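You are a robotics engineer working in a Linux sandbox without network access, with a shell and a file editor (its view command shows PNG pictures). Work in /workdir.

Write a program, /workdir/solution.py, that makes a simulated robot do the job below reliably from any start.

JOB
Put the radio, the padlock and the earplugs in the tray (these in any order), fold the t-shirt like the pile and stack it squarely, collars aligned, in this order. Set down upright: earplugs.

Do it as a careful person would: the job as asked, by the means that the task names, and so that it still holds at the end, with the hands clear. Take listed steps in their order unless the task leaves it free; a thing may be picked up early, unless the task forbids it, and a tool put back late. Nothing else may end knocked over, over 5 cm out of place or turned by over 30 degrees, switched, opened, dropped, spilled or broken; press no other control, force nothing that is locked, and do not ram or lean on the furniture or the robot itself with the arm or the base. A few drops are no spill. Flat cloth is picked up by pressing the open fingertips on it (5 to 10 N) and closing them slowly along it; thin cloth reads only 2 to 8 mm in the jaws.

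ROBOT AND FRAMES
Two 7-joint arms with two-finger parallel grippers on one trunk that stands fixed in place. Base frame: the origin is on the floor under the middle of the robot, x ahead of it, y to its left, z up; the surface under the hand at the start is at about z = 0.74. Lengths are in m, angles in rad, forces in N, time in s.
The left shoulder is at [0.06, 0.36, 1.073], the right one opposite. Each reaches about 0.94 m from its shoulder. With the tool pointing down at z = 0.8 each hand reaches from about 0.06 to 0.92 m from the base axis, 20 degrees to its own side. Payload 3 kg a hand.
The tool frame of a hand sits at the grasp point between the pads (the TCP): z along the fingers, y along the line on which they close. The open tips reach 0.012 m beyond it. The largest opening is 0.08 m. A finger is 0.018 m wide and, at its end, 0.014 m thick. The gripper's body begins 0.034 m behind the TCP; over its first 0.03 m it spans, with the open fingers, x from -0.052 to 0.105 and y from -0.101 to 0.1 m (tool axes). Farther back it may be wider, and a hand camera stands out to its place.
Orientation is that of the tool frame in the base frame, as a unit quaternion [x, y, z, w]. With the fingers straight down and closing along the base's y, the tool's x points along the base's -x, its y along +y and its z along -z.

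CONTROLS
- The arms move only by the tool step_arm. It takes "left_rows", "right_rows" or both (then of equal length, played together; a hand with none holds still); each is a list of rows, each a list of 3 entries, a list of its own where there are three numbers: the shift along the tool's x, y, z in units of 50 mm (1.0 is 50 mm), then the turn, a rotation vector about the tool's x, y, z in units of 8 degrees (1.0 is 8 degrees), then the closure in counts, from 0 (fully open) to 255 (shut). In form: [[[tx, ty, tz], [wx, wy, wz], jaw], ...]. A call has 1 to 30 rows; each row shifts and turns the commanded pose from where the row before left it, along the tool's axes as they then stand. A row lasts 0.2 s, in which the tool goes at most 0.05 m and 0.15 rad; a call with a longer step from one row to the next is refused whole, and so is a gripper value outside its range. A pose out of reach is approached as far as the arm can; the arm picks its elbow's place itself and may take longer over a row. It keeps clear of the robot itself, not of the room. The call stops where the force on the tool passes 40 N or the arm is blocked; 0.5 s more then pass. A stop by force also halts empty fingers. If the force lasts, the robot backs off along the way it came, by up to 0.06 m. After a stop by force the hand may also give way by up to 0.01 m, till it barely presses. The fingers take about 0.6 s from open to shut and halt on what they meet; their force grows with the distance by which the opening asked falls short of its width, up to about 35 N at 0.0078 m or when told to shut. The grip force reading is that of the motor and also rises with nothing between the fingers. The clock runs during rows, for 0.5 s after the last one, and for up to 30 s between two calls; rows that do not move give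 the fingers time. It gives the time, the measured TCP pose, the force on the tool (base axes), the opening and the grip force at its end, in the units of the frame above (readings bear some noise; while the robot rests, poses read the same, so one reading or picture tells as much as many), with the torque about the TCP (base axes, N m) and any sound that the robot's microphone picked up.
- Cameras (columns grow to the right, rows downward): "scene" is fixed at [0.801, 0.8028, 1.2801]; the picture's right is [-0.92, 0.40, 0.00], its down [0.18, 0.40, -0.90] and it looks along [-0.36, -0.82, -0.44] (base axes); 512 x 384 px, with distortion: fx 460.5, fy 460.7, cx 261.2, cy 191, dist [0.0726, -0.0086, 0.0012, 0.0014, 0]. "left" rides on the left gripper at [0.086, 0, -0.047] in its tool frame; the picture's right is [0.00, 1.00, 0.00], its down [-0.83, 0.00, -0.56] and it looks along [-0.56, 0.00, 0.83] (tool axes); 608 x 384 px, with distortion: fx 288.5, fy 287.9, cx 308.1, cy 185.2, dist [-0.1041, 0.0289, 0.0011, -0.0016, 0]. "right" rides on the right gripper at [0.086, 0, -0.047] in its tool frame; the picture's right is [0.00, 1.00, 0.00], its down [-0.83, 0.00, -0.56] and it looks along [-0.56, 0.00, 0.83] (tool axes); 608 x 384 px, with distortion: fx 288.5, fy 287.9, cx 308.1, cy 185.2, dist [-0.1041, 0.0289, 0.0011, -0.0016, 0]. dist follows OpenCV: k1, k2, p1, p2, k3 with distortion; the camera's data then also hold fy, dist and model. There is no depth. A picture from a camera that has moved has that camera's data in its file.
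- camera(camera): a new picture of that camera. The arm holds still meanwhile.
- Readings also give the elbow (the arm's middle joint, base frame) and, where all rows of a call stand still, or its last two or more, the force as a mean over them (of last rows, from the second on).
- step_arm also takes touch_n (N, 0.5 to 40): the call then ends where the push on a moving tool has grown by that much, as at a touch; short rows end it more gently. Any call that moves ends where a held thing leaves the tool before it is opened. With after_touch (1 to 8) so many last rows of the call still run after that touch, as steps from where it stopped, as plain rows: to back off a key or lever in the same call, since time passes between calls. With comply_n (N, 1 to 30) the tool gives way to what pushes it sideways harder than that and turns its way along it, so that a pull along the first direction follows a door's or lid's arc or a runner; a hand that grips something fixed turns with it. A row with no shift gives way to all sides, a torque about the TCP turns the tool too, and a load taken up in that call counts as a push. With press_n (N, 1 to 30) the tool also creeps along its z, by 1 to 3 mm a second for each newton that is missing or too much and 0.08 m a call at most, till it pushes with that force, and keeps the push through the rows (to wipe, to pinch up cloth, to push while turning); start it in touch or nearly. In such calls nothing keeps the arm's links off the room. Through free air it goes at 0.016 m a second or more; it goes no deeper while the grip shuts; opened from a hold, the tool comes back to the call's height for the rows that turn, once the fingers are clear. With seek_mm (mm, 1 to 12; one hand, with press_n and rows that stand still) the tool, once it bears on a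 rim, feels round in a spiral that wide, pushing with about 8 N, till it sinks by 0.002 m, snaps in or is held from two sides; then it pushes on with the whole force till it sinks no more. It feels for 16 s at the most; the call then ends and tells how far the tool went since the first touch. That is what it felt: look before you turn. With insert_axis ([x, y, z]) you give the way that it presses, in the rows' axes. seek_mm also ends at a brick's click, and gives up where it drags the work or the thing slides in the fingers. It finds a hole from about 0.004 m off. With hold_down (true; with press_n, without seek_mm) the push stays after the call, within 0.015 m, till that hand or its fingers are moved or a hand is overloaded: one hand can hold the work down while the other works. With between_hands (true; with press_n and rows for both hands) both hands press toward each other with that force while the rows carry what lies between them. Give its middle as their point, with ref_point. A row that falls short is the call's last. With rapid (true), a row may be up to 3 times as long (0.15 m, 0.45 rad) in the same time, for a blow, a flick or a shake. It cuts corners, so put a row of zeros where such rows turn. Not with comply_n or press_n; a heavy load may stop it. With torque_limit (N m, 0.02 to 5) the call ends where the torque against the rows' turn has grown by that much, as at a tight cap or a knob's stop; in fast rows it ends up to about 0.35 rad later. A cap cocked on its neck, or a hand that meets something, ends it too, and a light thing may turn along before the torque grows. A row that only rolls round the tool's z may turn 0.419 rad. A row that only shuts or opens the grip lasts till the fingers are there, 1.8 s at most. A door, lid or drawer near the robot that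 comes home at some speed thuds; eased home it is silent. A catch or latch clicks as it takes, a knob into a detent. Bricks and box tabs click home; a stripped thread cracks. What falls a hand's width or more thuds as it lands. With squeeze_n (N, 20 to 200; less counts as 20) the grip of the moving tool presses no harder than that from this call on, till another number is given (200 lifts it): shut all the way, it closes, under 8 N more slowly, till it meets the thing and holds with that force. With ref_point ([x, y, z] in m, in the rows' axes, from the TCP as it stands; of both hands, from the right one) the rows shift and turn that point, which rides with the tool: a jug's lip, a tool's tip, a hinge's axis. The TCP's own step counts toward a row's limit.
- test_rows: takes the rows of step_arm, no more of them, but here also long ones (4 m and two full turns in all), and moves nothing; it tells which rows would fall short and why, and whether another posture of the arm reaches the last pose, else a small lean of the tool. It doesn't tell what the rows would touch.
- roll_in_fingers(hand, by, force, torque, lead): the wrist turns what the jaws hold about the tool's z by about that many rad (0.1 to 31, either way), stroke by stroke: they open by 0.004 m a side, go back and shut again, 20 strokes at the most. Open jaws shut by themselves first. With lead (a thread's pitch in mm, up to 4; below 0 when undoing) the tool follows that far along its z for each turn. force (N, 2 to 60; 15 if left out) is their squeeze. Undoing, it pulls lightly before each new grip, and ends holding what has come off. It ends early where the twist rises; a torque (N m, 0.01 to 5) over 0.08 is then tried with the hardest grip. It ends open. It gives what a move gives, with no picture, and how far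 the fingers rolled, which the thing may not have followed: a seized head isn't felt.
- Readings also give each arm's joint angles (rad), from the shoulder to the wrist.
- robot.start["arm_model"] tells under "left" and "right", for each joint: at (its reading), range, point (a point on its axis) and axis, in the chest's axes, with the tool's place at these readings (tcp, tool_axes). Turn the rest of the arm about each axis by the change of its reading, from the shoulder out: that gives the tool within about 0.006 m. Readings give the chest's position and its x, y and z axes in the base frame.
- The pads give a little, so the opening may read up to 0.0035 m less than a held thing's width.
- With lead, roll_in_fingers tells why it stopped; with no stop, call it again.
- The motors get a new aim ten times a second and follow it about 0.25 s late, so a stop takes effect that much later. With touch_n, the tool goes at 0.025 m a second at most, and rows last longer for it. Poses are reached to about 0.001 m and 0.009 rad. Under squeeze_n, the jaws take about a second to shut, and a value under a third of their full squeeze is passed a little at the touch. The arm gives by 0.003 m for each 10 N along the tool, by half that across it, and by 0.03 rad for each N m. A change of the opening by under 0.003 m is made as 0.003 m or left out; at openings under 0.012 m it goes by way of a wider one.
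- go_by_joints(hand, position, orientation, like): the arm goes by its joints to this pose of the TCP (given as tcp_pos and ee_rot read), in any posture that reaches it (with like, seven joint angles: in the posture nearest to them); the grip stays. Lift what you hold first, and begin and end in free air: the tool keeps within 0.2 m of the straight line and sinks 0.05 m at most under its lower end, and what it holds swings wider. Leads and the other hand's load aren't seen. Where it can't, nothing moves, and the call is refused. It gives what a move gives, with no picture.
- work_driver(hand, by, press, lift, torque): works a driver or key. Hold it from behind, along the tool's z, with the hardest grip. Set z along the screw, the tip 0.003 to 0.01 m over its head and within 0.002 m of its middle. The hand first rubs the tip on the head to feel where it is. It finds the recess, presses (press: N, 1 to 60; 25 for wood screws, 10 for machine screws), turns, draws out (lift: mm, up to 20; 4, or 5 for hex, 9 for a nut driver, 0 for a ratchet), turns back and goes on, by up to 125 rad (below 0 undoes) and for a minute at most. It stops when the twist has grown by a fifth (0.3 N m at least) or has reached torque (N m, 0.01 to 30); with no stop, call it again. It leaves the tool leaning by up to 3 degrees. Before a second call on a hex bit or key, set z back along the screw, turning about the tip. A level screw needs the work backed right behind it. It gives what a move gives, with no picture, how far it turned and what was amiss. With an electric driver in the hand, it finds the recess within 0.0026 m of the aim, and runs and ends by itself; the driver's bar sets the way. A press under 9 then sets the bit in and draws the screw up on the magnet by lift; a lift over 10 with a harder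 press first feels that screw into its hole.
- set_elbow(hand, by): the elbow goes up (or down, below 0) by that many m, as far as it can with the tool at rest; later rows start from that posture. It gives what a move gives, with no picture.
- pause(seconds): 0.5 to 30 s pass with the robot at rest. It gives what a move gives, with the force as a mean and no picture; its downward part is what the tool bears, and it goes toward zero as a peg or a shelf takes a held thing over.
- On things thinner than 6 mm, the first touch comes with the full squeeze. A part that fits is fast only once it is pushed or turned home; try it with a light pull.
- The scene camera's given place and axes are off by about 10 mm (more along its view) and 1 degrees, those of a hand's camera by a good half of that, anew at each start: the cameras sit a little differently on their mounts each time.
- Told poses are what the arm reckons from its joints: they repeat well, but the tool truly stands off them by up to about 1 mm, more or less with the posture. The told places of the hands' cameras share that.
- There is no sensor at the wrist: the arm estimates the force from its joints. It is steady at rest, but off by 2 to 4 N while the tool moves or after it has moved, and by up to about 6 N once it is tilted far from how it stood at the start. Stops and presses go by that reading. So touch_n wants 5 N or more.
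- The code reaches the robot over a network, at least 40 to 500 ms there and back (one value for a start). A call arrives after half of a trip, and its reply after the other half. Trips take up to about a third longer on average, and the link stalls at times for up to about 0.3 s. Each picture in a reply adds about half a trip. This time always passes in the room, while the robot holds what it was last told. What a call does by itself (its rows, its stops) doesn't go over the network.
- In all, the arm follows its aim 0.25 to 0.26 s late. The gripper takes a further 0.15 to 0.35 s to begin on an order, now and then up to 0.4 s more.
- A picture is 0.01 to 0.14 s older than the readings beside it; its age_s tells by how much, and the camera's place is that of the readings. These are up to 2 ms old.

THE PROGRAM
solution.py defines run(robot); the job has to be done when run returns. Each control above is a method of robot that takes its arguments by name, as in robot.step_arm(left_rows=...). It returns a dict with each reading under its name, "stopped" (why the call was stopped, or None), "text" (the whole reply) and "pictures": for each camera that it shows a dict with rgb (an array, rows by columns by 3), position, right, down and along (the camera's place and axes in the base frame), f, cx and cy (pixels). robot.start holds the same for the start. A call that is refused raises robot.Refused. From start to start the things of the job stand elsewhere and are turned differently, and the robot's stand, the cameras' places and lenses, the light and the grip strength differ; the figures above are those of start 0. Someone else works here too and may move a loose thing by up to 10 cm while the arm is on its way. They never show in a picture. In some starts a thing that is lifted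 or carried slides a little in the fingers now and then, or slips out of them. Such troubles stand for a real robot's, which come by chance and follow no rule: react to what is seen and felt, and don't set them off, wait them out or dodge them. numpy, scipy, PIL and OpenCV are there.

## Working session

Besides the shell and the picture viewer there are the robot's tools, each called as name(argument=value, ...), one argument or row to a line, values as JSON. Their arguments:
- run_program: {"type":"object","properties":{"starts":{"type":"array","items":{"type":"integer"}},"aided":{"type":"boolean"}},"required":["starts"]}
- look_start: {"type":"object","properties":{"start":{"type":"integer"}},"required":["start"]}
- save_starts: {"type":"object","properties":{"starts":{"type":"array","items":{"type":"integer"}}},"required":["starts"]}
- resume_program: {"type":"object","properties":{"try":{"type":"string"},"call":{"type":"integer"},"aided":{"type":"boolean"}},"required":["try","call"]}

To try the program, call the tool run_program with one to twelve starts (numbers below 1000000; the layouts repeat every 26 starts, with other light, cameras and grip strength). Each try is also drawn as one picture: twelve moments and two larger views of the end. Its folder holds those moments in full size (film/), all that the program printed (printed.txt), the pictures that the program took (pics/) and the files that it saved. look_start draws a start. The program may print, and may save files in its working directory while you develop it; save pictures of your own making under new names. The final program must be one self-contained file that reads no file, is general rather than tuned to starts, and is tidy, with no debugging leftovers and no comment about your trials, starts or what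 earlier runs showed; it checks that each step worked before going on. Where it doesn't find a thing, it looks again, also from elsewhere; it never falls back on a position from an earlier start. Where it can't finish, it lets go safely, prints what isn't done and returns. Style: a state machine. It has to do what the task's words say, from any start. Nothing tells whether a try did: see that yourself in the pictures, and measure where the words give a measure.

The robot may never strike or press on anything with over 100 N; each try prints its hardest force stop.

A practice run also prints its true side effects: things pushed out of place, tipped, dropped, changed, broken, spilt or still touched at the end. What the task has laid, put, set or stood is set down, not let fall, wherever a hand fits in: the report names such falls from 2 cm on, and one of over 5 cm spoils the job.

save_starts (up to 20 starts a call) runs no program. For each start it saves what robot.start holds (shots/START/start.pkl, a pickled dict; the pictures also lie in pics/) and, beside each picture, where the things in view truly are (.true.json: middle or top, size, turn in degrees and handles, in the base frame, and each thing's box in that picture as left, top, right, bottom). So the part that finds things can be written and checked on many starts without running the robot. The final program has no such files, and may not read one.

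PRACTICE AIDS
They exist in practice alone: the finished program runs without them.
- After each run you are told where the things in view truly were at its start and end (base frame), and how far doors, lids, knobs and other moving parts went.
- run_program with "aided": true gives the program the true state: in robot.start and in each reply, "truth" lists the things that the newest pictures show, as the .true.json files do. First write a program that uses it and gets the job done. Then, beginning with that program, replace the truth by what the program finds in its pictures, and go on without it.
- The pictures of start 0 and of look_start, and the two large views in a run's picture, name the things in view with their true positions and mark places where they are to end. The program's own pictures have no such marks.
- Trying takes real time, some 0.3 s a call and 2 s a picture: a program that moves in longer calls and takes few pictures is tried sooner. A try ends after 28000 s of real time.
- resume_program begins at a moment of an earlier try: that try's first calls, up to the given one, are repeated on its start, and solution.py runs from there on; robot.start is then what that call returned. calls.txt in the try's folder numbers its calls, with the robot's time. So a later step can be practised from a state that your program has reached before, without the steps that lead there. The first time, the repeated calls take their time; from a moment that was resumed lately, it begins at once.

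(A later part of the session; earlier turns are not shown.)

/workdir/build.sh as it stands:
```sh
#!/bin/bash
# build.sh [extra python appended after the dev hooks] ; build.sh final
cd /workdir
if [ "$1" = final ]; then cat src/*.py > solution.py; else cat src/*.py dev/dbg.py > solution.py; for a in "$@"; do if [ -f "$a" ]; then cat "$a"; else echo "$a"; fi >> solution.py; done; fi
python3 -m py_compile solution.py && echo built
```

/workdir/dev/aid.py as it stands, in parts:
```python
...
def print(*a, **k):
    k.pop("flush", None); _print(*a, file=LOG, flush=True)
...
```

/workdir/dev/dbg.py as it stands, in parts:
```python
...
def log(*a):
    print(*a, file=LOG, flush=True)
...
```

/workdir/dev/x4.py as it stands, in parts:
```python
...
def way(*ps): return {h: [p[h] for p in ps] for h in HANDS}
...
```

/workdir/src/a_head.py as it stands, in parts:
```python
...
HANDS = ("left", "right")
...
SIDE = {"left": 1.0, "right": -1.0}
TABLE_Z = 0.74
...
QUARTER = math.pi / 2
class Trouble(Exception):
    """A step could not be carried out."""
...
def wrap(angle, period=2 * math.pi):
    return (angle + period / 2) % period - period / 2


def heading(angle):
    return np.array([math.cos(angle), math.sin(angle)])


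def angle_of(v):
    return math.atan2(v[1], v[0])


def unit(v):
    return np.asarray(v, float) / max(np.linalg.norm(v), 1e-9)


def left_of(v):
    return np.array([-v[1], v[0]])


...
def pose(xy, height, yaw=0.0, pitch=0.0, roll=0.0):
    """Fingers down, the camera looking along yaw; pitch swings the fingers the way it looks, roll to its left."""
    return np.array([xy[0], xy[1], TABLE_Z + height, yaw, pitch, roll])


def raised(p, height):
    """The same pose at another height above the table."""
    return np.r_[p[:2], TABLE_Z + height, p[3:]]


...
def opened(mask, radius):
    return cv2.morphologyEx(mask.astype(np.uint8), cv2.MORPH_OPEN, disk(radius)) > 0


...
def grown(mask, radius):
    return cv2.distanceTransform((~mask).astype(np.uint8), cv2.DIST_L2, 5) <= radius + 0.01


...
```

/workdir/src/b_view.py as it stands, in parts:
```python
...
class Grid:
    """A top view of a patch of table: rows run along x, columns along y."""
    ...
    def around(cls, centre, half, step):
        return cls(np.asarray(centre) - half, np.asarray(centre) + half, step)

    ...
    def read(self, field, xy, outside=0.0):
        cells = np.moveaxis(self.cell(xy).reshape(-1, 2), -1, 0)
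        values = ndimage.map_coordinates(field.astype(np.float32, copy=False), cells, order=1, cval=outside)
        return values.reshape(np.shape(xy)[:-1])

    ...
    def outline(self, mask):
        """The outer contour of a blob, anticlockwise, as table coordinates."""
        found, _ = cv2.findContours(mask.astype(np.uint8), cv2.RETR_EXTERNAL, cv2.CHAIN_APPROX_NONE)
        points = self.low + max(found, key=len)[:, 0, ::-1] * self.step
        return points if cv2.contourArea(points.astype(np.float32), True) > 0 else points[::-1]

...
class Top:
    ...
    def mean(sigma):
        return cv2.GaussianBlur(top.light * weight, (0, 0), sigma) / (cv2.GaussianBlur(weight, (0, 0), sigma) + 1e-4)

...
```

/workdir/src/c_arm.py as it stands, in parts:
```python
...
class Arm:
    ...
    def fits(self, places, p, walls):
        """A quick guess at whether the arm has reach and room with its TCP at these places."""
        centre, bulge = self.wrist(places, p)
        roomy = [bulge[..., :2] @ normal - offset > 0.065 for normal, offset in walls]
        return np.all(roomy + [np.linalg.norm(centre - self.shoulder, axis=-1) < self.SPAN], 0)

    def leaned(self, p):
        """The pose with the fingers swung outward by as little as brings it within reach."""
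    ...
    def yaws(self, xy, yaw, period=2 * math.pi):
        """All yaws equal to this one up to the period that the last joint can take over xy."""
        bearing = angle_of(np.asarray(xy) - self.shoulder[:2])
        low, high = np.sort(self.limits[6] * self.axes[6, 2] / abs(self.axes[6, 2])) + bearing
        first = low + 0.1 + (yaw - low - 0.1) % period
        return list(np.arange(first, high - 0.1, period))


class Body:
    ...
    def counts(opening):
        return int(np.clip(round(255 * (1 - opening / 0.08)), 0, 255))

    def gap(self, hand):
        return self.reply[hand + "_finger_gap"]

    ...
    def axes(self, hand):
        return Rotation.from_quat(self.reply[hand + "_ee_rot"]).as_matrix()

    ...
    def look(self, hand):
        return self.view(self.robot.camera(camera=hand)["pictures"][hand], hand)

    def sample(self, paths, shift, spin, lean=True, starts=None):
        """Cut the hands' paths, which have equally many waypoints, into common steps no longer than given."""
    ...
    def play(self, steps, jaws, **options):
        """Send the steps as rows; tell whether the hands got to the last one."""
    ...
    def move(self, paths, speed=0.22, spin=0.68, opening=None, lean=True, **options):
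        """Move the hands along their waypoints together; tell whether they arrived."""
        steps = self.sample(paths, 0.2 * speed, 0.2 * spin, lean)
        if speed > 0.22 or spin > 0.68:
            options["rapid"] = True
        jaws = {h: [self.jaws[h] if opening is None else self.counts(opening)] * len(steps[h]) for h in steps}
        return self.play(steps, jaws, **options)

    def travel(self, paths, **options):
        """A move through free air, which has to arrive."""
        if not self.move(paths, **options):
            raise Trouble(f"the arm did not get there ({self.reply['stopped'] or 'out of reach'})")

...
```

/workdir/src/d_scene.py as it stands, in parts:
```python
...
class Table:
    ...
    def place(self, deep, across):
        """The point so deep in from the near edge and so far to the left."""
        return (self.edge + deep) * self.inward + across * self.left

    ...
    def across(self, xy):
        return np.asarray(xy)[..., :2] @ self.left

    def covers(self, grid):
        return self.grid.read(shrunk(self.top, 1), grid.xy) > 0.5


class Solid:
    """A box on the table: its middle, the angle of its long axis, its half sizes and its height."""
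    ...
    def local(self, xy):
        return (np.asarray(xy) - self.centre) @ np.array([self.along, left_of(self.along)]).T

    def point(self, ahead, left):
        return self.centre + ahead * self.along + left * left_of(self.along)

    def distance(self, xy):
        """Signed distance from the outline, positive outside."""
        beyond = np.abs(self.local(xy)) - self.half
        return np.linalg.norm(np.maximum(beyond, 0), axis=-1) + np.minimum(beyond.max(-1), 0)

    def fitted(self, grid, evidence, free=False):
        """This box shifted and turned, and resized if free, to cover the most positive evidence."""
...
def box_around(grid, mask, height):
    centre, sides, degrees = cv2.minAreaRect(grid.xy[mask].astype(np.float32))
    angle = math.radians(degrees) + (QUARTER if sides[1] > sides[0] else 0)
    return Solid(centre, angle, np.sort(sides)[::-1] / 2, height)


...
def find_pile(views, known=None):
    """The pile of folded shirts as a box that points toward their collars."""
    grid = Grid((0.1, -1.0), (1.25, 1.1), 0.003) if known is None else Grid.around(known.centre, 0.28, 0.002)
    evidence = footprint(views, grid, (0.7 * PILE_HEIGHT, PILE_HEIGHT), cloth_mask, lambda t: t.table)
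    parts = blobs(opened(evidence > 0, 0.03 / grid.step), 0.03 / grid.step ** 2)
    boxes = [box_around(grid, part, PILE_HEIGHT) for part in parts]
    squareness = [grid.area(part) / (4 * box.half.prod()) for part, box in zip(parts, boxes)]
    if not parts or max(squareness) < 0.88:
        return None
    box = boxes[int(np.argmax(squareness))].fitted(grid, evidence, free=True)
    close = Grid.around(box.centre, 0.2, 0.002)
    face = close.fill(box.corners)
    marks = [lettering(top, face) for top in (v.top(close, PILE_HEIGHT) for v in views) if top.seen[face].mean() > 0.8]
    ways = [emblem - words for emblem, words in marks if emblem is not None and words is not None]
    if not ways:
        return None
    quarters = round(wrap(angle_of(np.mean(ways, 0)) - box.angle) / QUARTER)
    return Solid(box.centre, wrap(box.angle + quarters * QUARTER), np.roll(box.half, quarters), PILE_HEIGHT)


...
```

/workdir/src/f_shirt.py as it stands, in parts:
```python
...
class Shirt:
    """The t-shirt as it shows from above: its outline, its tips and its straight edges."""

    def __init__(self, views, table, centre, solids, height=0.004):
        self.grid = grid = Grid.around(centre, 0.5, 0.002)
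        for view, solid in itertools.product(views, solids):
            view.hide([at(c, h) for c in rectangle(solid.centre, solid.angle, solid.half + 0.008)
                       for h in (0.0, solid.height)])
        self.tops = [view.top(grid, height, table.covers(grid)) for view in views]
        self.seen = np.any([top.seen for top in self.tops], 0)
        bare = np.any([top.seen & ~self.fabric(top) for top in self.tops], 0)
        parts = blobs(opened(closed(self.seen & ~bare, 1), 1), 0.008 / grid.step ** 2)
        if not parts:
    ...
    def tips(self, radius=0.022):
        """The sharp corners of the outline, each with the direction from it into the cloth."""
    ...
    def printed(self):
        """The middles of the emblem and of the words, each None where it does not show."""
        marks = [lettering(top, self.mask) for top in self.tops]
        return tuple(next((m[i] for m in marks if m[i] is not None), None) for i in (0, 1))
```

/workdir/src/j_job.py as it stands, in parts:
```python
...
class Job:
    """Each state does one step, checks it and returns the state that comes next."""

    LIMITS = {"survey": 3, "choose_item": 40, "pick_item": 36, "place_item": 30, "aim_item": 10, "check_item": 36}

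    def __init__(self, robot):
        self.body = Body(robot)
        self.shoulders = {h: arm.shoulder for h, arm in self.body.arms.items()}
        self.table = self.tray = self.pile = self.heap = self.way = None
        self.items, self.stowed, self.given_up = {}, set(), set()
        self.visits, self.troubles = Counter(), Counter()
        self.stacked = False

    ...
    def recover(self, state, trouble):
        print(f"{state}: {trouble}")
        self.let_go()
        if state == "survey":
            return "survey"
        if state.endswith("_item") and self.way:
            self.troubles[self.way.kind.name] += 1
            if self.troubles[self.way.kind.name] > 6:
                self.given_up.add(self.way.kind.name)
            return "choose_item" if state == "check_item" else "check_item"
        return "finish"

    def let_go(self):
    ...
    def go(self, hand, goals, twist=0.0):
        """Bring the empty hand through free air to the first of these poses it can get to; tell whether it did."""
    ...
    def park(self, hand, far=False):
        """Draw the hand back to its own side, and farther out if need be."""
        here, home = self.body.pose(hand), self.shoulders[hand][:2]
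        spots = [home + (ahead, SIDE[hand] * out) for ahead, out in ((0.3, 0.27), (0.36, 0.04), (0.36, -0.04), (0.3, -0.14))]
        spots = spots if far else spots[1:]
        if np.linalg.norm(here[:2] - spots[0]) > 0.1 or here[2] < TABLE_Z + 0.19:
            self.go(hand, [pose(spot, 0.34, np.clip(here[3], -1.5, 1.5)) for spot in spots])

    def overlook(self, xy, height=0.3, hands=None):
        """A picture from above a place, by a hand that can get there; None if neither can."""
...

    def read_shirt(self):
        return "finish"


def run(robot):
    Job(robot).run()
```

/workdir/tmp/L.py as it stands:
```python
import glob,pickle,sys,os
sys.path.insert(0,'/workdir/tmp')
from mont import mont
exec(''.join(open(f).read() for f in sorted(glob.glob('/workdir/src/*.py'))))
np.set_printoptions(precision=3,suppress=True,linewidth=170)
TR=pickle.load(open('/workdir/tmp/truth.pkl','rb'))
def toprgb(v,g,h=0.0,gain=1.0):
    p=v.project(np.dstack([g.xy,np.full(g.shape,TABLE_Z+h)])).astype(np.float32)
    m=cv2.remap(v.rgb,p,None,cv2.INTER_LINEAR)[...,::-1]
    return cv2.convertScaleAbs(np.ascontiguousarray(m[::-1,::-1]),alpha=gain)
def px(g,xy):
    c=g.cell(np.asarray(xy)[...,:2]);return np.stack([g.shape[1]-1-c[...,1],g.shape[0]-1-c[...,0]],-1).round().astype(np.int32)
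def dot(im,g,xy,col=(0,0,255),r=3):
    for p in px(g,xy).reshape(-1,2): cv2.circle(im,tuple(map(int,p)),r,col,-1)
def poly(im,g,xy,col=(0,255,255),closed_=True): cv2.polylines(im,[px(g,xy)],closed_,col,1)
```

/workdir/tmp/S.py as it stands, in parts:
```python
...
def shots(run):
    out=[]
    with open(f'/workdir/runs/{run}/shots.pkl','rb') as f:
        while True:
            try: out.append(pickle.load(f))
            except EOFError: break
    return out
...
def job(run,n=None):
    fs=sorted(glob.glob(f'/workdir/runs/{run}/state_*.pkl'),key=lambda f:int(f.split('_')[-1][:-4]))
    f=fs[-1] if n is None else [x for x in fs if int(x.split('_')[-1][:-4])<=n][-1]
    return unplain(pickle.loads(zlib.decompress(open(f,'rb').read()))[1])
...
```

View /workdir/tmp/a.png

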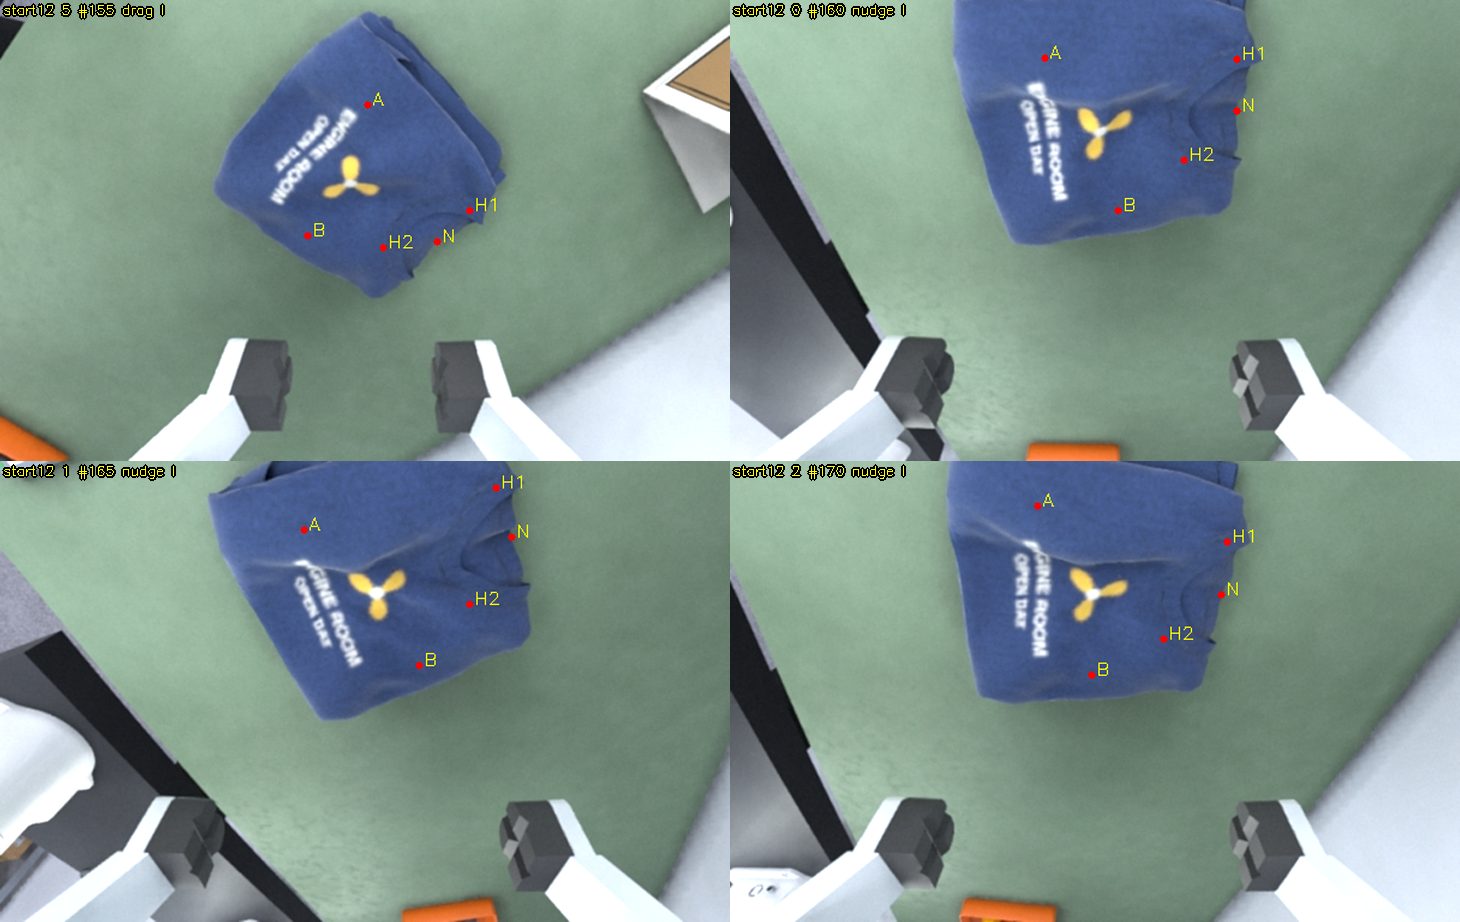

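```bash
cd /workdir && python3 - <<'E'
import re
s=open('src/j_job.py').read()
s=s[:s.index("    def read_shirt(self):")].rstrip()+"\n"
s=s.replace('''    LIMITS = {"survey": 3, "choose_item": 40, "pick_item": 36, "place_item": 30, "aim_item": 10, "check_item": 36}
''','''    LIMITS = {"survey": 3, "choose_item": 40, "pick_item": 36, "place_item": 30, "aim_item": 10, "check_item": 36,
              "read_shirt": 70, "take_tip": 10, "take_second": 12, "open_out": 10, "shake_out": 8, "fold_side": 24,
              "line_up": 12}
''')
s=s.replace('''        self.table = self.tray = self.pile = self.heap = self.way = None
''','''        self.cloth = ClothMoves(self.body)
        self.table = self.tray = self.pile = self.heap = self.way = None
        self.shirt = self.sheet = self.packet = self.drag = None
''')
s=s.replace('''            return "choose_item" if state == "check_item" else "check_item"
        return "finish"
''','''            return "choose_item" if state == "check_item" else "check_item"
        return "read_shirt"
''')
open('src/j_job.py','w').write(s)
open('src/z_run.py','w').write('''

def run(robot):
    Job(robot).run()
''')
s=open('src/d_scene.py').read()
s=s.replace('''    box = boxes[int(np.argmax(squareness))].fitted(grid, evidence, free=True)
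''','''    merits = squareness if known is None else [-np.linalg.norm(box.centre - known.centre) for box in boxes]
    box = boxes[int(np.argmax(merits))].fitted(grid, evidence, free=True)
''')
open('src/d_scene.py','w').write(s)
s=open('src/f_shirt.py').read()
s=s.replace('''    """The t-shirt as it shows from above: its outline, its tips and its straight edges."""
''','''    """The t-shirt as it shows from above: its outline, its tips and its straight edges."""

    LENGTH, HALF = 0.47, 0.176
''')
s+='''
    def neck(self, box):
        """The point midway between the collar's two tips at the far end of a box; None unless both show."""
        offsets = np.arange(-0.1, 0.1001, 0.002)
        reach = ndimage.uniform_filter1d(self.reach(box.centre, box.along, offsets), 3)
        pairs = [(reach[i] + reach[j] - 1.5 * reach[i:j].min() - 0.25 * (reach[i - 9] + reach[j + 9]), i, j)
                 for i in range(9, 40) for j in range(i + 46, min(i + 62, len(offsets) - 9))]
        relief, i, j = max(pairs)
        if relief < 0.012 or abs(reach[i] - reach[j]) > 0.025:
            return None
        return box.point((reach[i] + reach[j]) / 2, (offsets[i] + offsets[j]) / 2)

    def corner(self, way):
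        """The point of the outline that lies farthest along way."""
        return self.outline[np.argmax(self.outline @ way)]

    def packet(self):
        """The box of the t-shirt folded in half, pointing toward its collar; None if it is not such a packet."""
        box, (emblem, words) = box_around(self.grid, self.mask, 0.03), self.printed()
        if emblem is None or box.half.max() > 0.15 or box.half.min() < 0.085 or self.area < 3.1 * box.half.prod():
            return None
        box = box.fitted(self.grid, np.where(self.mask, 1, -1) * self.seen, free=True)
        quarters = round(wrap(angle_of(emblem - (box.centre if words is None else words)) - box.angle) / QUARTER)
        return Solid(box.centre, wrap(box.angle + quarters * QUARTER), np.roll(box.half, quarters), box.height)
'''
open('src/f_shirt.py','w').write(s)
E
cat > src/g_cloth.py <<'E'


class ClothMoves:
    """The ways in which the hands take, carry and push cloth."""

    def __init__(self, body):
        self.body = body

    def yaw(self, hand, places, closing, near=None):
        """A yaw at which the fingers close along a direction and the camera stays off the table at these places."""
        arm, near = self.body.arms[hand], self.body.pose(hand)[3] if near is None else near

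        def cost(yaw):
            dip = max(arm.leaned(pose(xy, 0.016, yaw))[4] for xy in places)
            return abs(yaw - near) + 100 * max(0.0, dip - 0.15)

        return min(arm.yaws(np.mean(places, 0), angle_of(closing) + QUARTER, math.pi), key=cost)

    def pinch(self, grips, opening, press=7, floor=0.0):
        """Press the open fingers on cloth and close them.

        Each hand's grip is the pose where its fingers are to meet and the way to the finger that is to do the
        moving; where that is zero, both move alike.
        """
        body = self.body
        starts = {h: p + np.r_[out * opening / 2, 0, 0, 0, 0] for h, (p, out) in grips.items()}
        body.travel({h: [raised(p, floor + 0.13), raised(p, floor + 0.06)] for h, p in starts.items()},
                    speed=0.35, spin=1.6, opening=opening)
        body.move({h: [raised(p, floor + 0.022)] for h, p in starts.items()}, speed=0.15)
        rows = {}
        for hand, (_, out) in grips.items():
            shift = body.axes(hand).T @ np.r_[-out * opening / 8, 0] / 0.05 + (0.004, 0, 0)
            closing = [[shift.tolist(), [0, 0, 0], body.counts(opening * share)] for share in (0.75, 0.5, 0.25, 0.0)]
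            rows[hand + "_rows"] = ([[[0, 0, 0], [0, 0, 0], body.jaws[hand]]] * 4 + closing
                                    + [[[-0.004, 0, 0], [0, 0, 0], 255]] * 3)
            body.jaws[hand] = 255
        body.reply = body.robot.step_arm(**rows, press_n=press)
        if not all(map(self.holds, grips)):
            raise Trouble("the fingers took no cloth")

    def holds(self, hand):
        return self.body.jaws[hand] == 255 and self.body.gap(hand) > 0.0005

    def carry(self, paths, **options):
        arrived = self.body.move(paths, **options)
        if not all(map(self.holds, paths)):
            raise Trouble("the cloth left the fingers")
        if not arrived:
            raise Trouble(f"the cloth did not arrive ({self.body.reply['stopped'] or 'out of reach'})")

    def release(self, hands, opening=0.03):
        body = self.body
        body.play({h: [body.pose(h) + (0, 0, rise, 0, 0, 0) for rise in (0.001, 0.003, 0.004)] for h in hands},
                  {h: [body.counts(opening)] * 3 for h in hands})

    def slide(self, hand, path):
        """Press the open fingers on folded cloth at the path's first pose and push it over the table along the rest."""
        body = self.body
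        body.travel({hand: [raised(path[0], 0.14), raised(path[0], 0.07)]}, speed=0.35, spin=1.6, opening=0.08)
        body.move({hand: [raised(path[0], 0.024)]}, speed=0.15)
        here = body.pose(hand)
        steps = [here] * 3 + body.sample({hand: [raised(p, here[2] - TABLE_Z) for p in path[1:]]}, 0.025, 0.14)[hand]
        body.play({hand: steps}, {hand: [0] * len(steps)}, press_n=4)
        body.travel({hand: [raised(body.pose(hand), 0.14)]})

    @staticmethod
    def arc(start, end, yaw, pitch=0.0, land=0.024, lift=0.8, count=7):
        """The way of an edge that is turned over from start to end."""
        radius = np.linalg.norm(end - start) / 2
        return [pose(start + (end - start) * (1 - math.cos(t)) / 2,
                     0.016 + lift * radius * math.sin(t) + (land - 0.016) * t / math.pi, yaw, pitch)
                for t in np.linspace(0, math.pi, count)[1:]]


class Drag:
    """How the packet is drawn onto the pile: by one corner, along its diagonal, over the pile's opposite corner."""

    def __init__(self, pile, packet, end, swing):
        """The leading corner is at the collar's end (end = 1) or the fold's (-1); the run-up is swung round by so much."""
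        self.end, self.swing = end, swing
        self.lead = packet.half * (end, 1)
        self.way = pile.angle + angle_of(self.lead)
        self.entry = pile.point(*-self.lead)
        run_up = (np.linalg.norm(self.lead) + 0.025) * heading(self.way + swing)
        self.start = Solid(self.entry - run_up, pile.angle + swing, packet.half, packet.height)
E
cat > src/k_shirt.py <<'E'

    # ------------------------------------------------------------ the t-shirt: opening it out

    def lane(self, half):
        """The middle and the half width of the free strip between tray and pile that is nearest to straight ahead."""
        low, high = self.table.across(self.tray.corners).max(), self.table.across(self.pile.corners).min()
        half = min(half, (high - low) / 2)
        return float(np.clip(0.0, low + half, high - half)), half

    def spot(self, deep, across):
        """A place on the table, counted from its edge or, where that is very near, from the hands' nearest work."""
        return self.table.place(deep + max(0.0, 0.36 - self.table.edge), across)

    def pair(self, across, *stations):
        """Paths for both hands, facing each other, through stations of depth, half distance and height."""
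        return {h: [pose(self.spot(deep, across + SIDE[h] * half), height, self.table.yaw - SIDE[h] * QUARTER)
                    for deep, half, height in stations] for h in HANDS}

    def see(self, views, height=0.004):
        return Shirt(views, self.table, self.spot(0.25, self.lane(1.0)[0]), [self.tray, self.pile], height)

    def overview(self):
        """The t-shirt as both hands see it from high up."""
        body, middle = self.body, self.lane(0.3)[0]
        low = [h for h in HANDS if body.pose(h)[2] < TABLE_Z + 0.12]
        if low:
            body.travel({h: [raised(body.pose(h), 0.13)] for h in low})
        goals = {h: pose(self.spot(0.13, middle + SIDE[h] * 0.19), 0.45, self.table.yaw, -0.3) for h in HANDS}
        if self.heap is not None or not body.move({h: [p] for h, p in goals.items()}, speed=0.4, spin=1.6, opening=0.08):
            for hand in sorted(HANDS, key=lambda h: SIDE[h] * body.pose(h)[1]):
                self.go(hand, [goals[hand]])
        return self.see([body.look(h) for h in HANDS])

    def read_shirt(self):
        """See how the t-shirt lies and choose the step that fits."""
        shirt = self.shirt = self.overview()
        if shirt.printed()[0] is not None:
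            self.sheet, self.packet = None, shirt.packet()
            return "line_up" if self.packet else "take_tip"
        self.sheet = self.spread_sheet()
        if self.sheet:
            return "fold_side" if self.flap() else "fold_half"
        box = shirt.body(self.table.inward, 0.12)
        return "shake_out" if box and abs(box.half[1] - Shirt.HALF) < 0.022 else "take_tip"

    def take_tip(self):
        """Take the tip farthest to the left and tow it round to the right, so that another tip trails behind."""
        inward, left, yaw = self.table.inward, self.table.left, self.table.yaw
        self.park("left")
        view = self.overlook(self.shirt.centre, 0.3 if self.shirt.area < 0.06 else 0.45, ["right"])
        shirt = self.see([view], 0.006) if view else self.shirt
        tip, into = max(shirt.tips(), key=lambda t: t[0] @ (left - 0.5 * inward))
        grip = tip + 0.02 * into
        turned = self.cloth.yaw("right", [grip], left_of(into), angle_of(into))
        middle = self.table.place(min(self.table.deep(shirt.centre), max(0.24, 0.62 - self.table.edge)),
                                  max(self.table.across(shirt.centre), -0.03 if self.table.edge < 0.42 else 0.01))
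        self.cloth.pinch({"right": (pose(grip, 0.017, turned), 0 * into)}, 0.03)
        self.heap = None
        self.cloth.carry({"right": [pose(grip, 0.06, turned), pose(grip + middle - shirt.centre, 0.06, turned),
                                    pose(middle - 0.2 * inward + 0.03 * left, 0.07, yaw),
                                    pose(middle - 0.18 * inward - 0.14 * left, 0.07, yaw + 0.8),
                                    pose(middle - 0.1 * inward - 0.27 * left, 0.08, yaw + QUARTER)]}, spin=1.0)
        return "take_second"

    def take_second(self):
        """Take the trailing tip with the left hand."""
        body, inward, left, yaw = self.body, self.table.inward, self.table.left, self.table.yaw - QUARTER
        above = pose(body.pose("right")[:2] + 0.12 * inward + 0.27 * left, 0.22, yaw, -0.15)
        body.travel({"left": [above]}, speed=0.4, spin=1.5, opening=0.08)
        tip, into = max(self.see([body.look("left")], 0.006).tips(), key=lambda t: t[0] @ (inward + 0.7 * left))
        grip = pose(tip + 0.011 * into, 0.017, self.cloth.yaw("left", [tip], left_of(into), yaw))
        self.cloth.pinch({"left": (grip, 0 * into)}, 0.028)
        return "open_out"

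    def open_out(self):
        """Let the t-shirt hang between the hands and lay it away from the robot, which leaves its hem near."""
        middle, room = self.lane(0.29)
        self.cloth.carry(self.pair(middle, (0.14, 0.17, 0.25), (0.05, 0.228, 0.43)), speed=0.3, spin=1.0)
        self.cloth.carry(self.pair(middle, (0.05, 0.228, 0.32), (0.12, 0.228, 0.22), (0.35, min(0.228, room - 0.03), 0.05)),
                         speed=0.25)
        self.cloth.release(HANDS)
        return "read_shirt"

    def shake_out(self):
        """Lift the t-shirt by the corners of its hem and lay it toward the robot, which leaves it flat."""
        box, middle = self.shirt.body(self.table.inward, 0.12), self.lane(0.25)[0]
        self.cloth.pinch({h: (pose(box.point(0.036 - box.half[0], SIDE[h] * (box.half[1] - 0.024)), 0.017,
                                   box.angle - SIDE[h] * QUARTER), -box.along) for h in HANDS}, 0.028)
        hem = float(np.clip(0.405 - self.spot(0, 0) @ self.table.inward, -0.035, 0.02))
        far = max(deep for deep in hem + 0.48 - np.arange(0, 0.2, 0.01)
                  if all(self.lean(h, path[0]) < 1.0 for h, path in self.pair(middle, (deep, 0.155, 0.47)).items()))
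        self.cloth.carry(self.pair(middle, (0.12, 0.135, 0.15), (0.2, 0.155, 0.5)), speed=0.3)
        self.cloth.carry(self.pair(middle, (far, 0.155, 0.48)), spin=1.0)
        self.cloth.carry(self.pair(middle, (far, 0.155, 0.43), (far - 0.12, 0.155, 0.31), (hem + 0.06, 0.155, 0.05),
                                   (hem + 0.01, 0.155, 0.022)), spin=1.0)
        self.cloth.release(HANDS)
        return "read_shirt"

    def lean(self, hand, p):
        """By how much a hand has to lean outward to reach a pose."""
        return np.linalg.norm(self.body.arms[hand].leaned(p) - p)

    # ------------------------------------------------------------ the t-shirt: folding it

    FOLD = 0.1

    def spread_sheet(self):
        """The box of the body from hem to collar, where the t-shirt lies spread at full length; else None."""
        shirt, box = self.shirt, self.sheet
        if box is None:
            box = shirt.body(self.table.inward, 0.24)
            if box is None or abs(box.half[1] - Shirt.HALF) > 0.012:
                return None
        neck, hem = shirt.neck(box), box.point(-box.half[0], 0)
        if neck is None:
            return None
        along = unit(neck - hem)
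        near = shirt.reach(neck, -along, np.linspace(-0.05, 0.05, 5))
        overhangs = self.table.deep(neck - near.max() * along) < 0.012
        if near.min() < (0.38 if overhangs else 0.44) or shirt.area < 0.075:
            return None
        length = Shirt.LENGTH if overhangs else np.median(near)
        return Solid(neck - length / 2 * along, angle_of(along), (length / 2, Shirt.HALF), 0.0)

    def flap(self):
        """The next part of a side to fold in, sleeves first: the side's hand, where to take it and where to lay it."""
        sheet, shirt = self.sheet, self.shirt
        hem = sheet.point(-sheet.half[0], 0)
        first = max(0.018, 0.018 - self.table.deep(hem))
        for station, span in ((0.34, 0.03), (first, 0.012)):
            for hand in HANDS:
                side = SIDE[hand]
                out = side * left_of(sheet.along)
                along = station
                if span < 0.02:
                    corner = shirt.corner(out - 1.5 * sheet.along)
                    along = max(station, (corner - hem) @ sheet.along + 0.018)
                reach = np.median(shirt.reach(hem, out, -side * np.linspace(along - span, along + span, 5)))
                if reach > self.FOLD + 0.035:
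                    width = reach - 0.025
                    return (hand, hem + along * sheet.along + width * out,
                            hem + (station - 0.004) * sheet.along + (2 * self.FOLD - width) * out)
        return None

    def fold_side(self):
        own, grip, landing = self.flap()
        out = SIDE[own] * left_of(self.sheet.along)
        hand = min(HANDS, key=lambda h: max(self.lean(h, pose(xy, 0.02)) for xy in (grip, landing)) + 0.3 * (h != own))
        if hand != own:
            self.park(own, far=True)
        yaw = self.cloth.yaw(hand, [grip, landing], out)
        self.cloth.pinch({hand: (pose(grip, 0.017, yaw), out)}, 0.028)
        self.cloth.carry({hand: self.cloth.arc(grip, landing, yaw)}, speed=0.12)
        self.cloth.release([hand])
        return "read_shirt"

    def collar_grips(self, shift):
        """For each hand a grip on its corner at the strip's collar end, were the strip shifted by so much."""
        sheet, grips = self.sheet, {}
        for hand in HANDS:
            out = heading(sheet.angle + SIDE[hand] * 0.6)
            grip = self.shirt.corner(heading(sheet.angle + SIDE[hand] * 0.75)) - 0.028 * out + shift
            grips[hand] = pose(grip, 0.017, angle_of(out) - SIDE[hand] * QUARTER, 0.2), out
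        return grips

    def fold_half(self):
        """Fold the collar end of the strip over onto its hem, once it lies where both hands reach that end."""
        sheet, table = self.sheet, self.table
        middle = table.across(sheet.point(0.2, 0))
        shifts = [(share * (self.lane(0.125)[0] - middle)) * table.left - back * table.inward
                  for back in np.arange(0, 0.2, 0.01) for share in (0.0, 1.0)]
        shift = next(s for s in shifts if all(self.lean(h, p + np.r_[0.015 * out, 0, 0, 0, 0]) < (0.14 if s is shifts[0] else 0.05)
                                              for h, (p, out) in self.collar_grips(s).items()))
        if shift.any():
            hand = "left" if middle > 0 else "right"
            self.cloth.slide(hand, [pose(sheet.centre + s, 0, sheet.angle - SIDE[hand] * QUARTER) for s in (0, shift)])
            self.sheet = Solid(sheet.centre + shift, sheet.angle, sheet.half, 0.0)
            return "read_shirt"
        grips = self.collar_grips(shift)
        self.cloth.pinch(grips, 0.03)
        paths = {}
        for hand, (grip, _) in grips.items():
            ahead = sheet.local(grip[:2])[0]
            landing = sheet.point(-ahead - 0.012, SIDE[hand] * 0.085)
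            paths[hand] = self.cloth.arc(grip[:2], landing, grip[3], grip[4], 0.035, 0.75, 9)
        self.cloth.carry(paths, speed=0.17)
        self.cloth.release(HANDS)
        return "read_shirt"

    # ------------------------------------------------------------ the t-shirt: stacking it

    def plan_drag(self, view):
        """The drag with the straightest run-up for which there is room and reach."""
        grid = Grid.around(self.pile.centre, 0.5, 0.004)
        top = view.top(grid, within=self.table.covers(grid))
        clutter = opened(top.seen & ~top.table & ~grown(top.blue, 2), 2)
        clutter &= (self.pile.distance(grid.xy) > 0.03) & (self.packet.distance(grid.xy) > 0.04)
        for swing, end in itertools.product(np.arange(0, 0.8, 0.04), (-1, 1)):
            drag = Drag(self.pile, self.packet, end, end * swing)
            if (self.table.deep(drag.start.centre) > 0.065 and not clutter[drag.start.distance(grid.xy) < 0.01].any()
                    and np.linalg.norm(drag.start.centre - self.shoulders["left"][:2]) < 0.84):
                return drag
        raise Trouble("no room beside the pile")

    def see_packet(self, near):
        view = self.overlook(near, 0.36, ["left"])
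        self.shirt = Shirt([view or self.body.look("left")], self.table, near, [self.tray, self.pile], 0.015)
        self.packet = self.shirt.packet()
        if self.packet is None:
            raise Trouble("the folded t-shirt has lost its shape")

    def line_up(self):
        """Push and twist the packet over the table to where its drag onto the pile begins."""
        if self.drag is None:
            self.park("right")
            view = self.overlook(self.pile.point(0, -0.08), 0.42, ["left"]) or self.body.look("left")
            self.pile = find_pile([view], self.pile) or self.pile
            self.drag = self.plan_drag(view)
        self.see_packet(self.packet.centre)
        packet = self.packet
        self.drag = Drag(self.pile, packet, self.drag.end, self.drag.swing)
        goal, shoulder = self.drag.start, self.shoulders["left"][:2]
        twist = wrap(goal.angle - packet.angle + 1.0) - 1.0
        if abs(twist) < 0.08 and np.linalg.norm(goal.centre - packet.centre) < 0.015:
            return "stack"
        outward = goal.centre - shoulder
        offset = goal.local(goal.centre - max(0.0, np.linalg.norm(outward) - 0.785) * unit(outward))
        yaw = self.table.yaw - 1.0 - twist / 2
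        path = [pose(packet.point(*offset), 0, yaw)]
        if abs(twist) > 0.8:
            pivot = packet.centre + max(0.0, 0.15 - self.table.deep(packet.centre)) * self.table.inward
            path = [pose(packet.centre, 0, yaw), pose(pivot, 0, yaw), pose(pivot, 0, yaw + twist)]
            self.packet = Solid(pivot, goal.angle, packet.half, packet.height)
        else:
            path.append(pose(goal.point(*offset), 0, yaw + twist))
            self.packet = goal
        self.cloth.slide("left", path)
        return "line_up"

    def stack(self):
        """Take the packet's leading corner, lift it high and draw the packet onto the pile."""
        drag, packet = self.drag, self.packet
        out = unit(packet.point(*drag.lead) - packet.centre)
        grip = self.shirt.corner(out) - 0.035 * out
        goal = self.pile.point(*packet.local(grip)) + 0.02 * heading(drag.way)
        length = np.linalg.norm(goal - drag.entry)
        yaw = self.cloth.yaw("left", [grip, goal], out)
        self.cloth.pinch({"left": (pose(grip, 0.017, yaw), out)}, 0.04, press=8)
        run, lay = heading(drag.way + drag.swing), unit(goal - drag.entry)
        self.cloth.carry({"left": [pose(grip + 0.015 * run, 0.08, yaw), pose(drag.entry + 0.06 * run, 0.15, yaw),
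                                   pose(drag.entry + 0.15 * run, 0.18, yaw),
                                   pose(drag.entry + (length - 0.075) * run, 0.18, yaw),
                                   pose(goal - 0.055 * lay, 0.18, yaw - drag.swing),
                                   pose(goal - 0.022 * lay, 0.13, yaw - drag.swing),
                                   pose(goal, 0.072, yaw - drag.swing)]}, speed=0.15)
        self.cloth.release(["left"], 0.04)
        return "check_stack"

    def check_stack(self):
        self.overlook(self.pile.centre, 0.36, ["left"])
        self.stacked = True
        return "finish"
E
cat > dev/t.py <<'E'

def T(s, tag=""):
    t = s.body.robot.truth.get("blue t-shirt")
    if t and s.table:
        K = np.array(t["own_corners"] + [t["neck"]])
        log("   SHIRT", tag, np.c_[K[:, :2], K[:, 2] - TABLE_Z].round(3).tolist(), "open", t["lies_open"], "top", t["top_z"], "c", t["centre"][:2], "PILE", [(x["centre"][:2], x["yaw"]) for k, x in sorted(s.body.robot.truth.items()) if k.startswith("folded")])
_step2 = Job.step
def step2_(s, state):
    nxt = _step2(s, state)
    B = lambda b: b and (b.centre.round(3), (2 * b.half).round(3), round(b.angle, 3))
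    if state in ("read_shirt", "line_up", "check_stack"):
        T(s, "-> " + nxt)
        log("   area", s.shirt and round(s.shirt.area, 4), "sheet", B(s.sheet), "packet", B(s.packet), "drag", s.drag and (s.drag.end, round(s.drag.swing, 2)), "pile", B(s.pile))
    if state == "read_shirt" and nxt == "take_tip" and s.visits["take_tip"] >= MAXTIP: return "finish"
    if nxt == "shake_out" and s.visits["shake_out"] >= MAXSHAKE: return "finish"
    if nxt == "fold_side" and s.visits["fold_side"] >= 6: return "finish"
    if nxt == "line_up" and s.visits["line_up"] >= 5: return "finish"
    if nxt == "read_shirt" and s.visits["read_shirt"] >= 14: return "finish"
    if state == "check_stack": log(s.body.robot.truth.get("blue t-shirt"))
    return nxt
Job.step = step2_
MAXTIP, MAXSHAKE = 1, 2
E
./build.sh dev/t.py
export PYTHONPATH=$PYTHONPATH:tmp; cat > tmp/v5.py <<'E'
from S import *
for r,st in (('010_start1','sides'),('010_start12','sides'),('010_start18','sides'),('010_start12','fold_sides'),('010_start12','half'),('010_start9','hem'),('012_start12','stack')):
    j=job(r); S=[x for x in shots(r) if x['state']==st and x['hand']!='scene']
    S=S[2:4] if st=='fold_sides' else S[:2]
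    prev=sheet if st in('fold_sides','half') else None
    j.shirt=j.see([view(x) for x in S]); j.sheet=prev
    b=j.shirt.body(j.table.inward,0.24)
    print(r,st,'printed',j.shirt.printed(),'neck',b and j.shirt.neck(b),'truth',S[0]['truth']['blue t-shirt']['neck'])
    j.sheet=j.spread_sheet()
    if j.sheet:
        print('  sheet',j.sheet.centre,j.sheet.half*2,j.sheet.angle,'flap',j.flap())
        if r=='010_start12': sheet=j.sheet
        if st=='half': print(j.collar_grips(0*j.table.left),[j.lean(h,p) for h,(p,o) in j.collar_grips(0*j.table.left).items()])
    p=j.shirt.packet(); print('  packet',p and (p.centre,p.half*2,p.angle))
    mid=j.lane(0.25)[0]
    hem = float(np.clip(0.405 - j.spot(0, 0) @ j.table.inward, -0.035, 0.02))
    print('  hem',hem,[(round(j.spot(d,0)[0],2),[round(j.lean(h,p[0]),2) for h,p in j.pair(mid,(d,0.155,0.47)).items()]) for d in hem+0.48-np.arange(0,0.07,0.02)])
E
python3 tmp/v5.py
```

```text
built
010_start1 sides printed (None, None) neck [ 0.88  -0.017] truth [0.867, -0.019, 0.742]
  sheet [ 0.648 -0.042] [0.468 0.352] 0.10980959369331254 flap ('left', array([0.734, 0.142]), array([ 0.746, -0.005]))
  packet None
  hem 0.017000000000000015 [(np.float64(0.88), [np.float64(0.83), np.float64(0.62)]), (np.float64(0.86), [np.float64(0.71), np.float64(0.52)]), (np.float64(0.84), [np.float64(0.61), np.float64(0.43)]), (np.float64(0.82), [np.float64(0.51), np.float64(0.35)])]
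010_start12 sides printed (None, None) neck [0.865 0.038] truth [0.85, 0.033, 0.745]
  sheet [0.63 0.02] [0.471 0.352] 0.07569474881292276 flap ('left', array([0.722, 0.196]), array([0.728, 0.06 ]))
  packet None
  hem 0.02 [(np.float64(0.86), [np.float64(0.57), np.float64(0.58)]), (np.float64(0.84), [np.float64(0.48), np.float64(0.49)]), (np.float64(0.82), [np.float64(0.39), np.float64(0.4)]), (np.float64(0.8), [np.float64(0.31), np.float64(0.32)])]
010_start18 sides printed (None, None) neck None truth [0.947, -0.045, 0.742]
  packet None
  hem -0.035 [(np.float64(0.93), [np.float64(1.25), np.float64(0.93)]), (np.float64(0.91), [np.float64(1.04), np.float64(0.79)]), (np.float64(0.89), [np.float64(0.87), np.float64(0.67)]), (np.float64(0.87), [np.float64(0.74), np.float64(0.57)])]
010_start12 fold_sides printed (None, None) neck [ 0.836 -0.08 ] truth [0.852, 0.011, 0.743]
  packet None
  hem 0.02 [(np.float64(0.86), [np.float64(0.57), np.float64(0.58)]), (np.float64(0.84), [np.float64(0.48), np.float64(0.49)]), (np.float64(0.82), [np.float64(0.39), np.float64(0.4)]), (np.float64(0.8), [np.float64(0.31), np.float64(0.32)])]
010_start12 half printed (None, None) neck None truth [0.854, 0.007, 0.743]
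  packet None
  hem 0.02 [(np.float64(0.86), [np.float64(0.57), np.float64(0.58)]), (np.float64(0.84), [np.float64(0.48), np.float64(0.49)]), (np.float64(0.82), [np.float64(0.39), np.float64(0.4)]), (np.float64(0.8), [np.float64(0.31), np.float64(0.32)])]
010_start9 hem printed (array([ 0.737, -0.206]), None) neck None truth [0.61, -0.174, 0.746]
  packet None
  hem 0.017000000000000015 [(np.float64(0.88), [np.float64(1.01), np.float64(0.58)]), (np.float64(0.86), [np.float64(0.85), np.float64(0.49)]), (np.float64(0.84), [np.float64(0.73), np.float64(0.4)]), (np.float64(0.82), [np.float64(0.63), np.float64(0.31)])]
012_start12 stack printed (array([0.501, 0.001]), array([ 0.553, -0.002])) neck None truth [0.433, 0.012, 0.774]
  packet (array([0.504, 0.006]), array([0.217, 0.216]), np.float64(3.083145257781889))
  hem 0.02 [(np.float64(0.86), [np.float64(0.57), np.float64(0.58)]), (np.float64(0.84), [np.float64(0.48), np.float64(0.49)]), (np.float64(0.82), [np.float64(0.39), np.float64(0.4)]), (np.float64(0.8), [np.float64(0.31), np.float64(0.32)])]
```

```bash
cd /workdir && export PYTHONPATH=$PYTHONPATH:tmp; cat > tmp/v6.py <<'E'
from S import *
ims=[]
for r,st in (('010_start1','sides'),('010_start12','sides'),('010_start12','fold_sides'),('010_start12','half'),('010_start9','hem'),('010_start18','sides')):
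    j=job(r); S=[x for x in shots(r) if x['state']==st and x['hand']!='scene']
    S=S[2:4] if st=='fold_sides' else S[:2]
    sh=j.see([view(x) for x in S]); c=np.array([0.64,sh.centre[1]])
    g=Grid.around(c,0.3,0.0012)
    im=toprgb(view(S[0]),g,0.004,1.6); poly(im,g,sh.outline); ims.append(im)
    print(r,st,(1000*sh.reach(c,np.array([1.,0]),np.arange(-0.12,0.121,0.008))).round().astype(int))
cv2.imwrite('tmp/a.png',np.vstack([np.hstack(ims[:3]),np.hstack(ims[3:])]))
E
python3 tmp/v6.py
```

```text
010_start1 sides [212 214 216 218 220 222 224 226 228 229 230 232 235 242 242 238 234 230 228 226 225 226 225 226 228 233 238 234 224 218 212]
010_start12 sides [194 197 200 203 206 207 209 212 214 216 218 223 228 223 217 212 210 209 210 211 210 210 212 216 221 221 213 209 206 202 198]
010_start12 fold_sides [176 181 185 189 193 197 201 205 209 217 218 214 212 210 210 209 210 212 214 214 217 220 223 228 226 222 220 218 216 200 146]
010_start12 half [-300   15  111  171  205  207  211  215  221  222  218  214  212  212  212  214  216  216  217  219  222  226  230  226  222  220  218  214  168   96 -300]
010_start9 hem [116 116 116 116 116 116 116 118 120 120 121 122 124 124 126 126 126 126 128 128 128 129 130 130 130 130 132 132 132 132 132]
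010_start18 sides [316 316 316 316 316 314 312 312 312 315 317 320 322 323 326 328 329 330 328 326 326 328 329 335 338 338 338 336 334 332 330]
```

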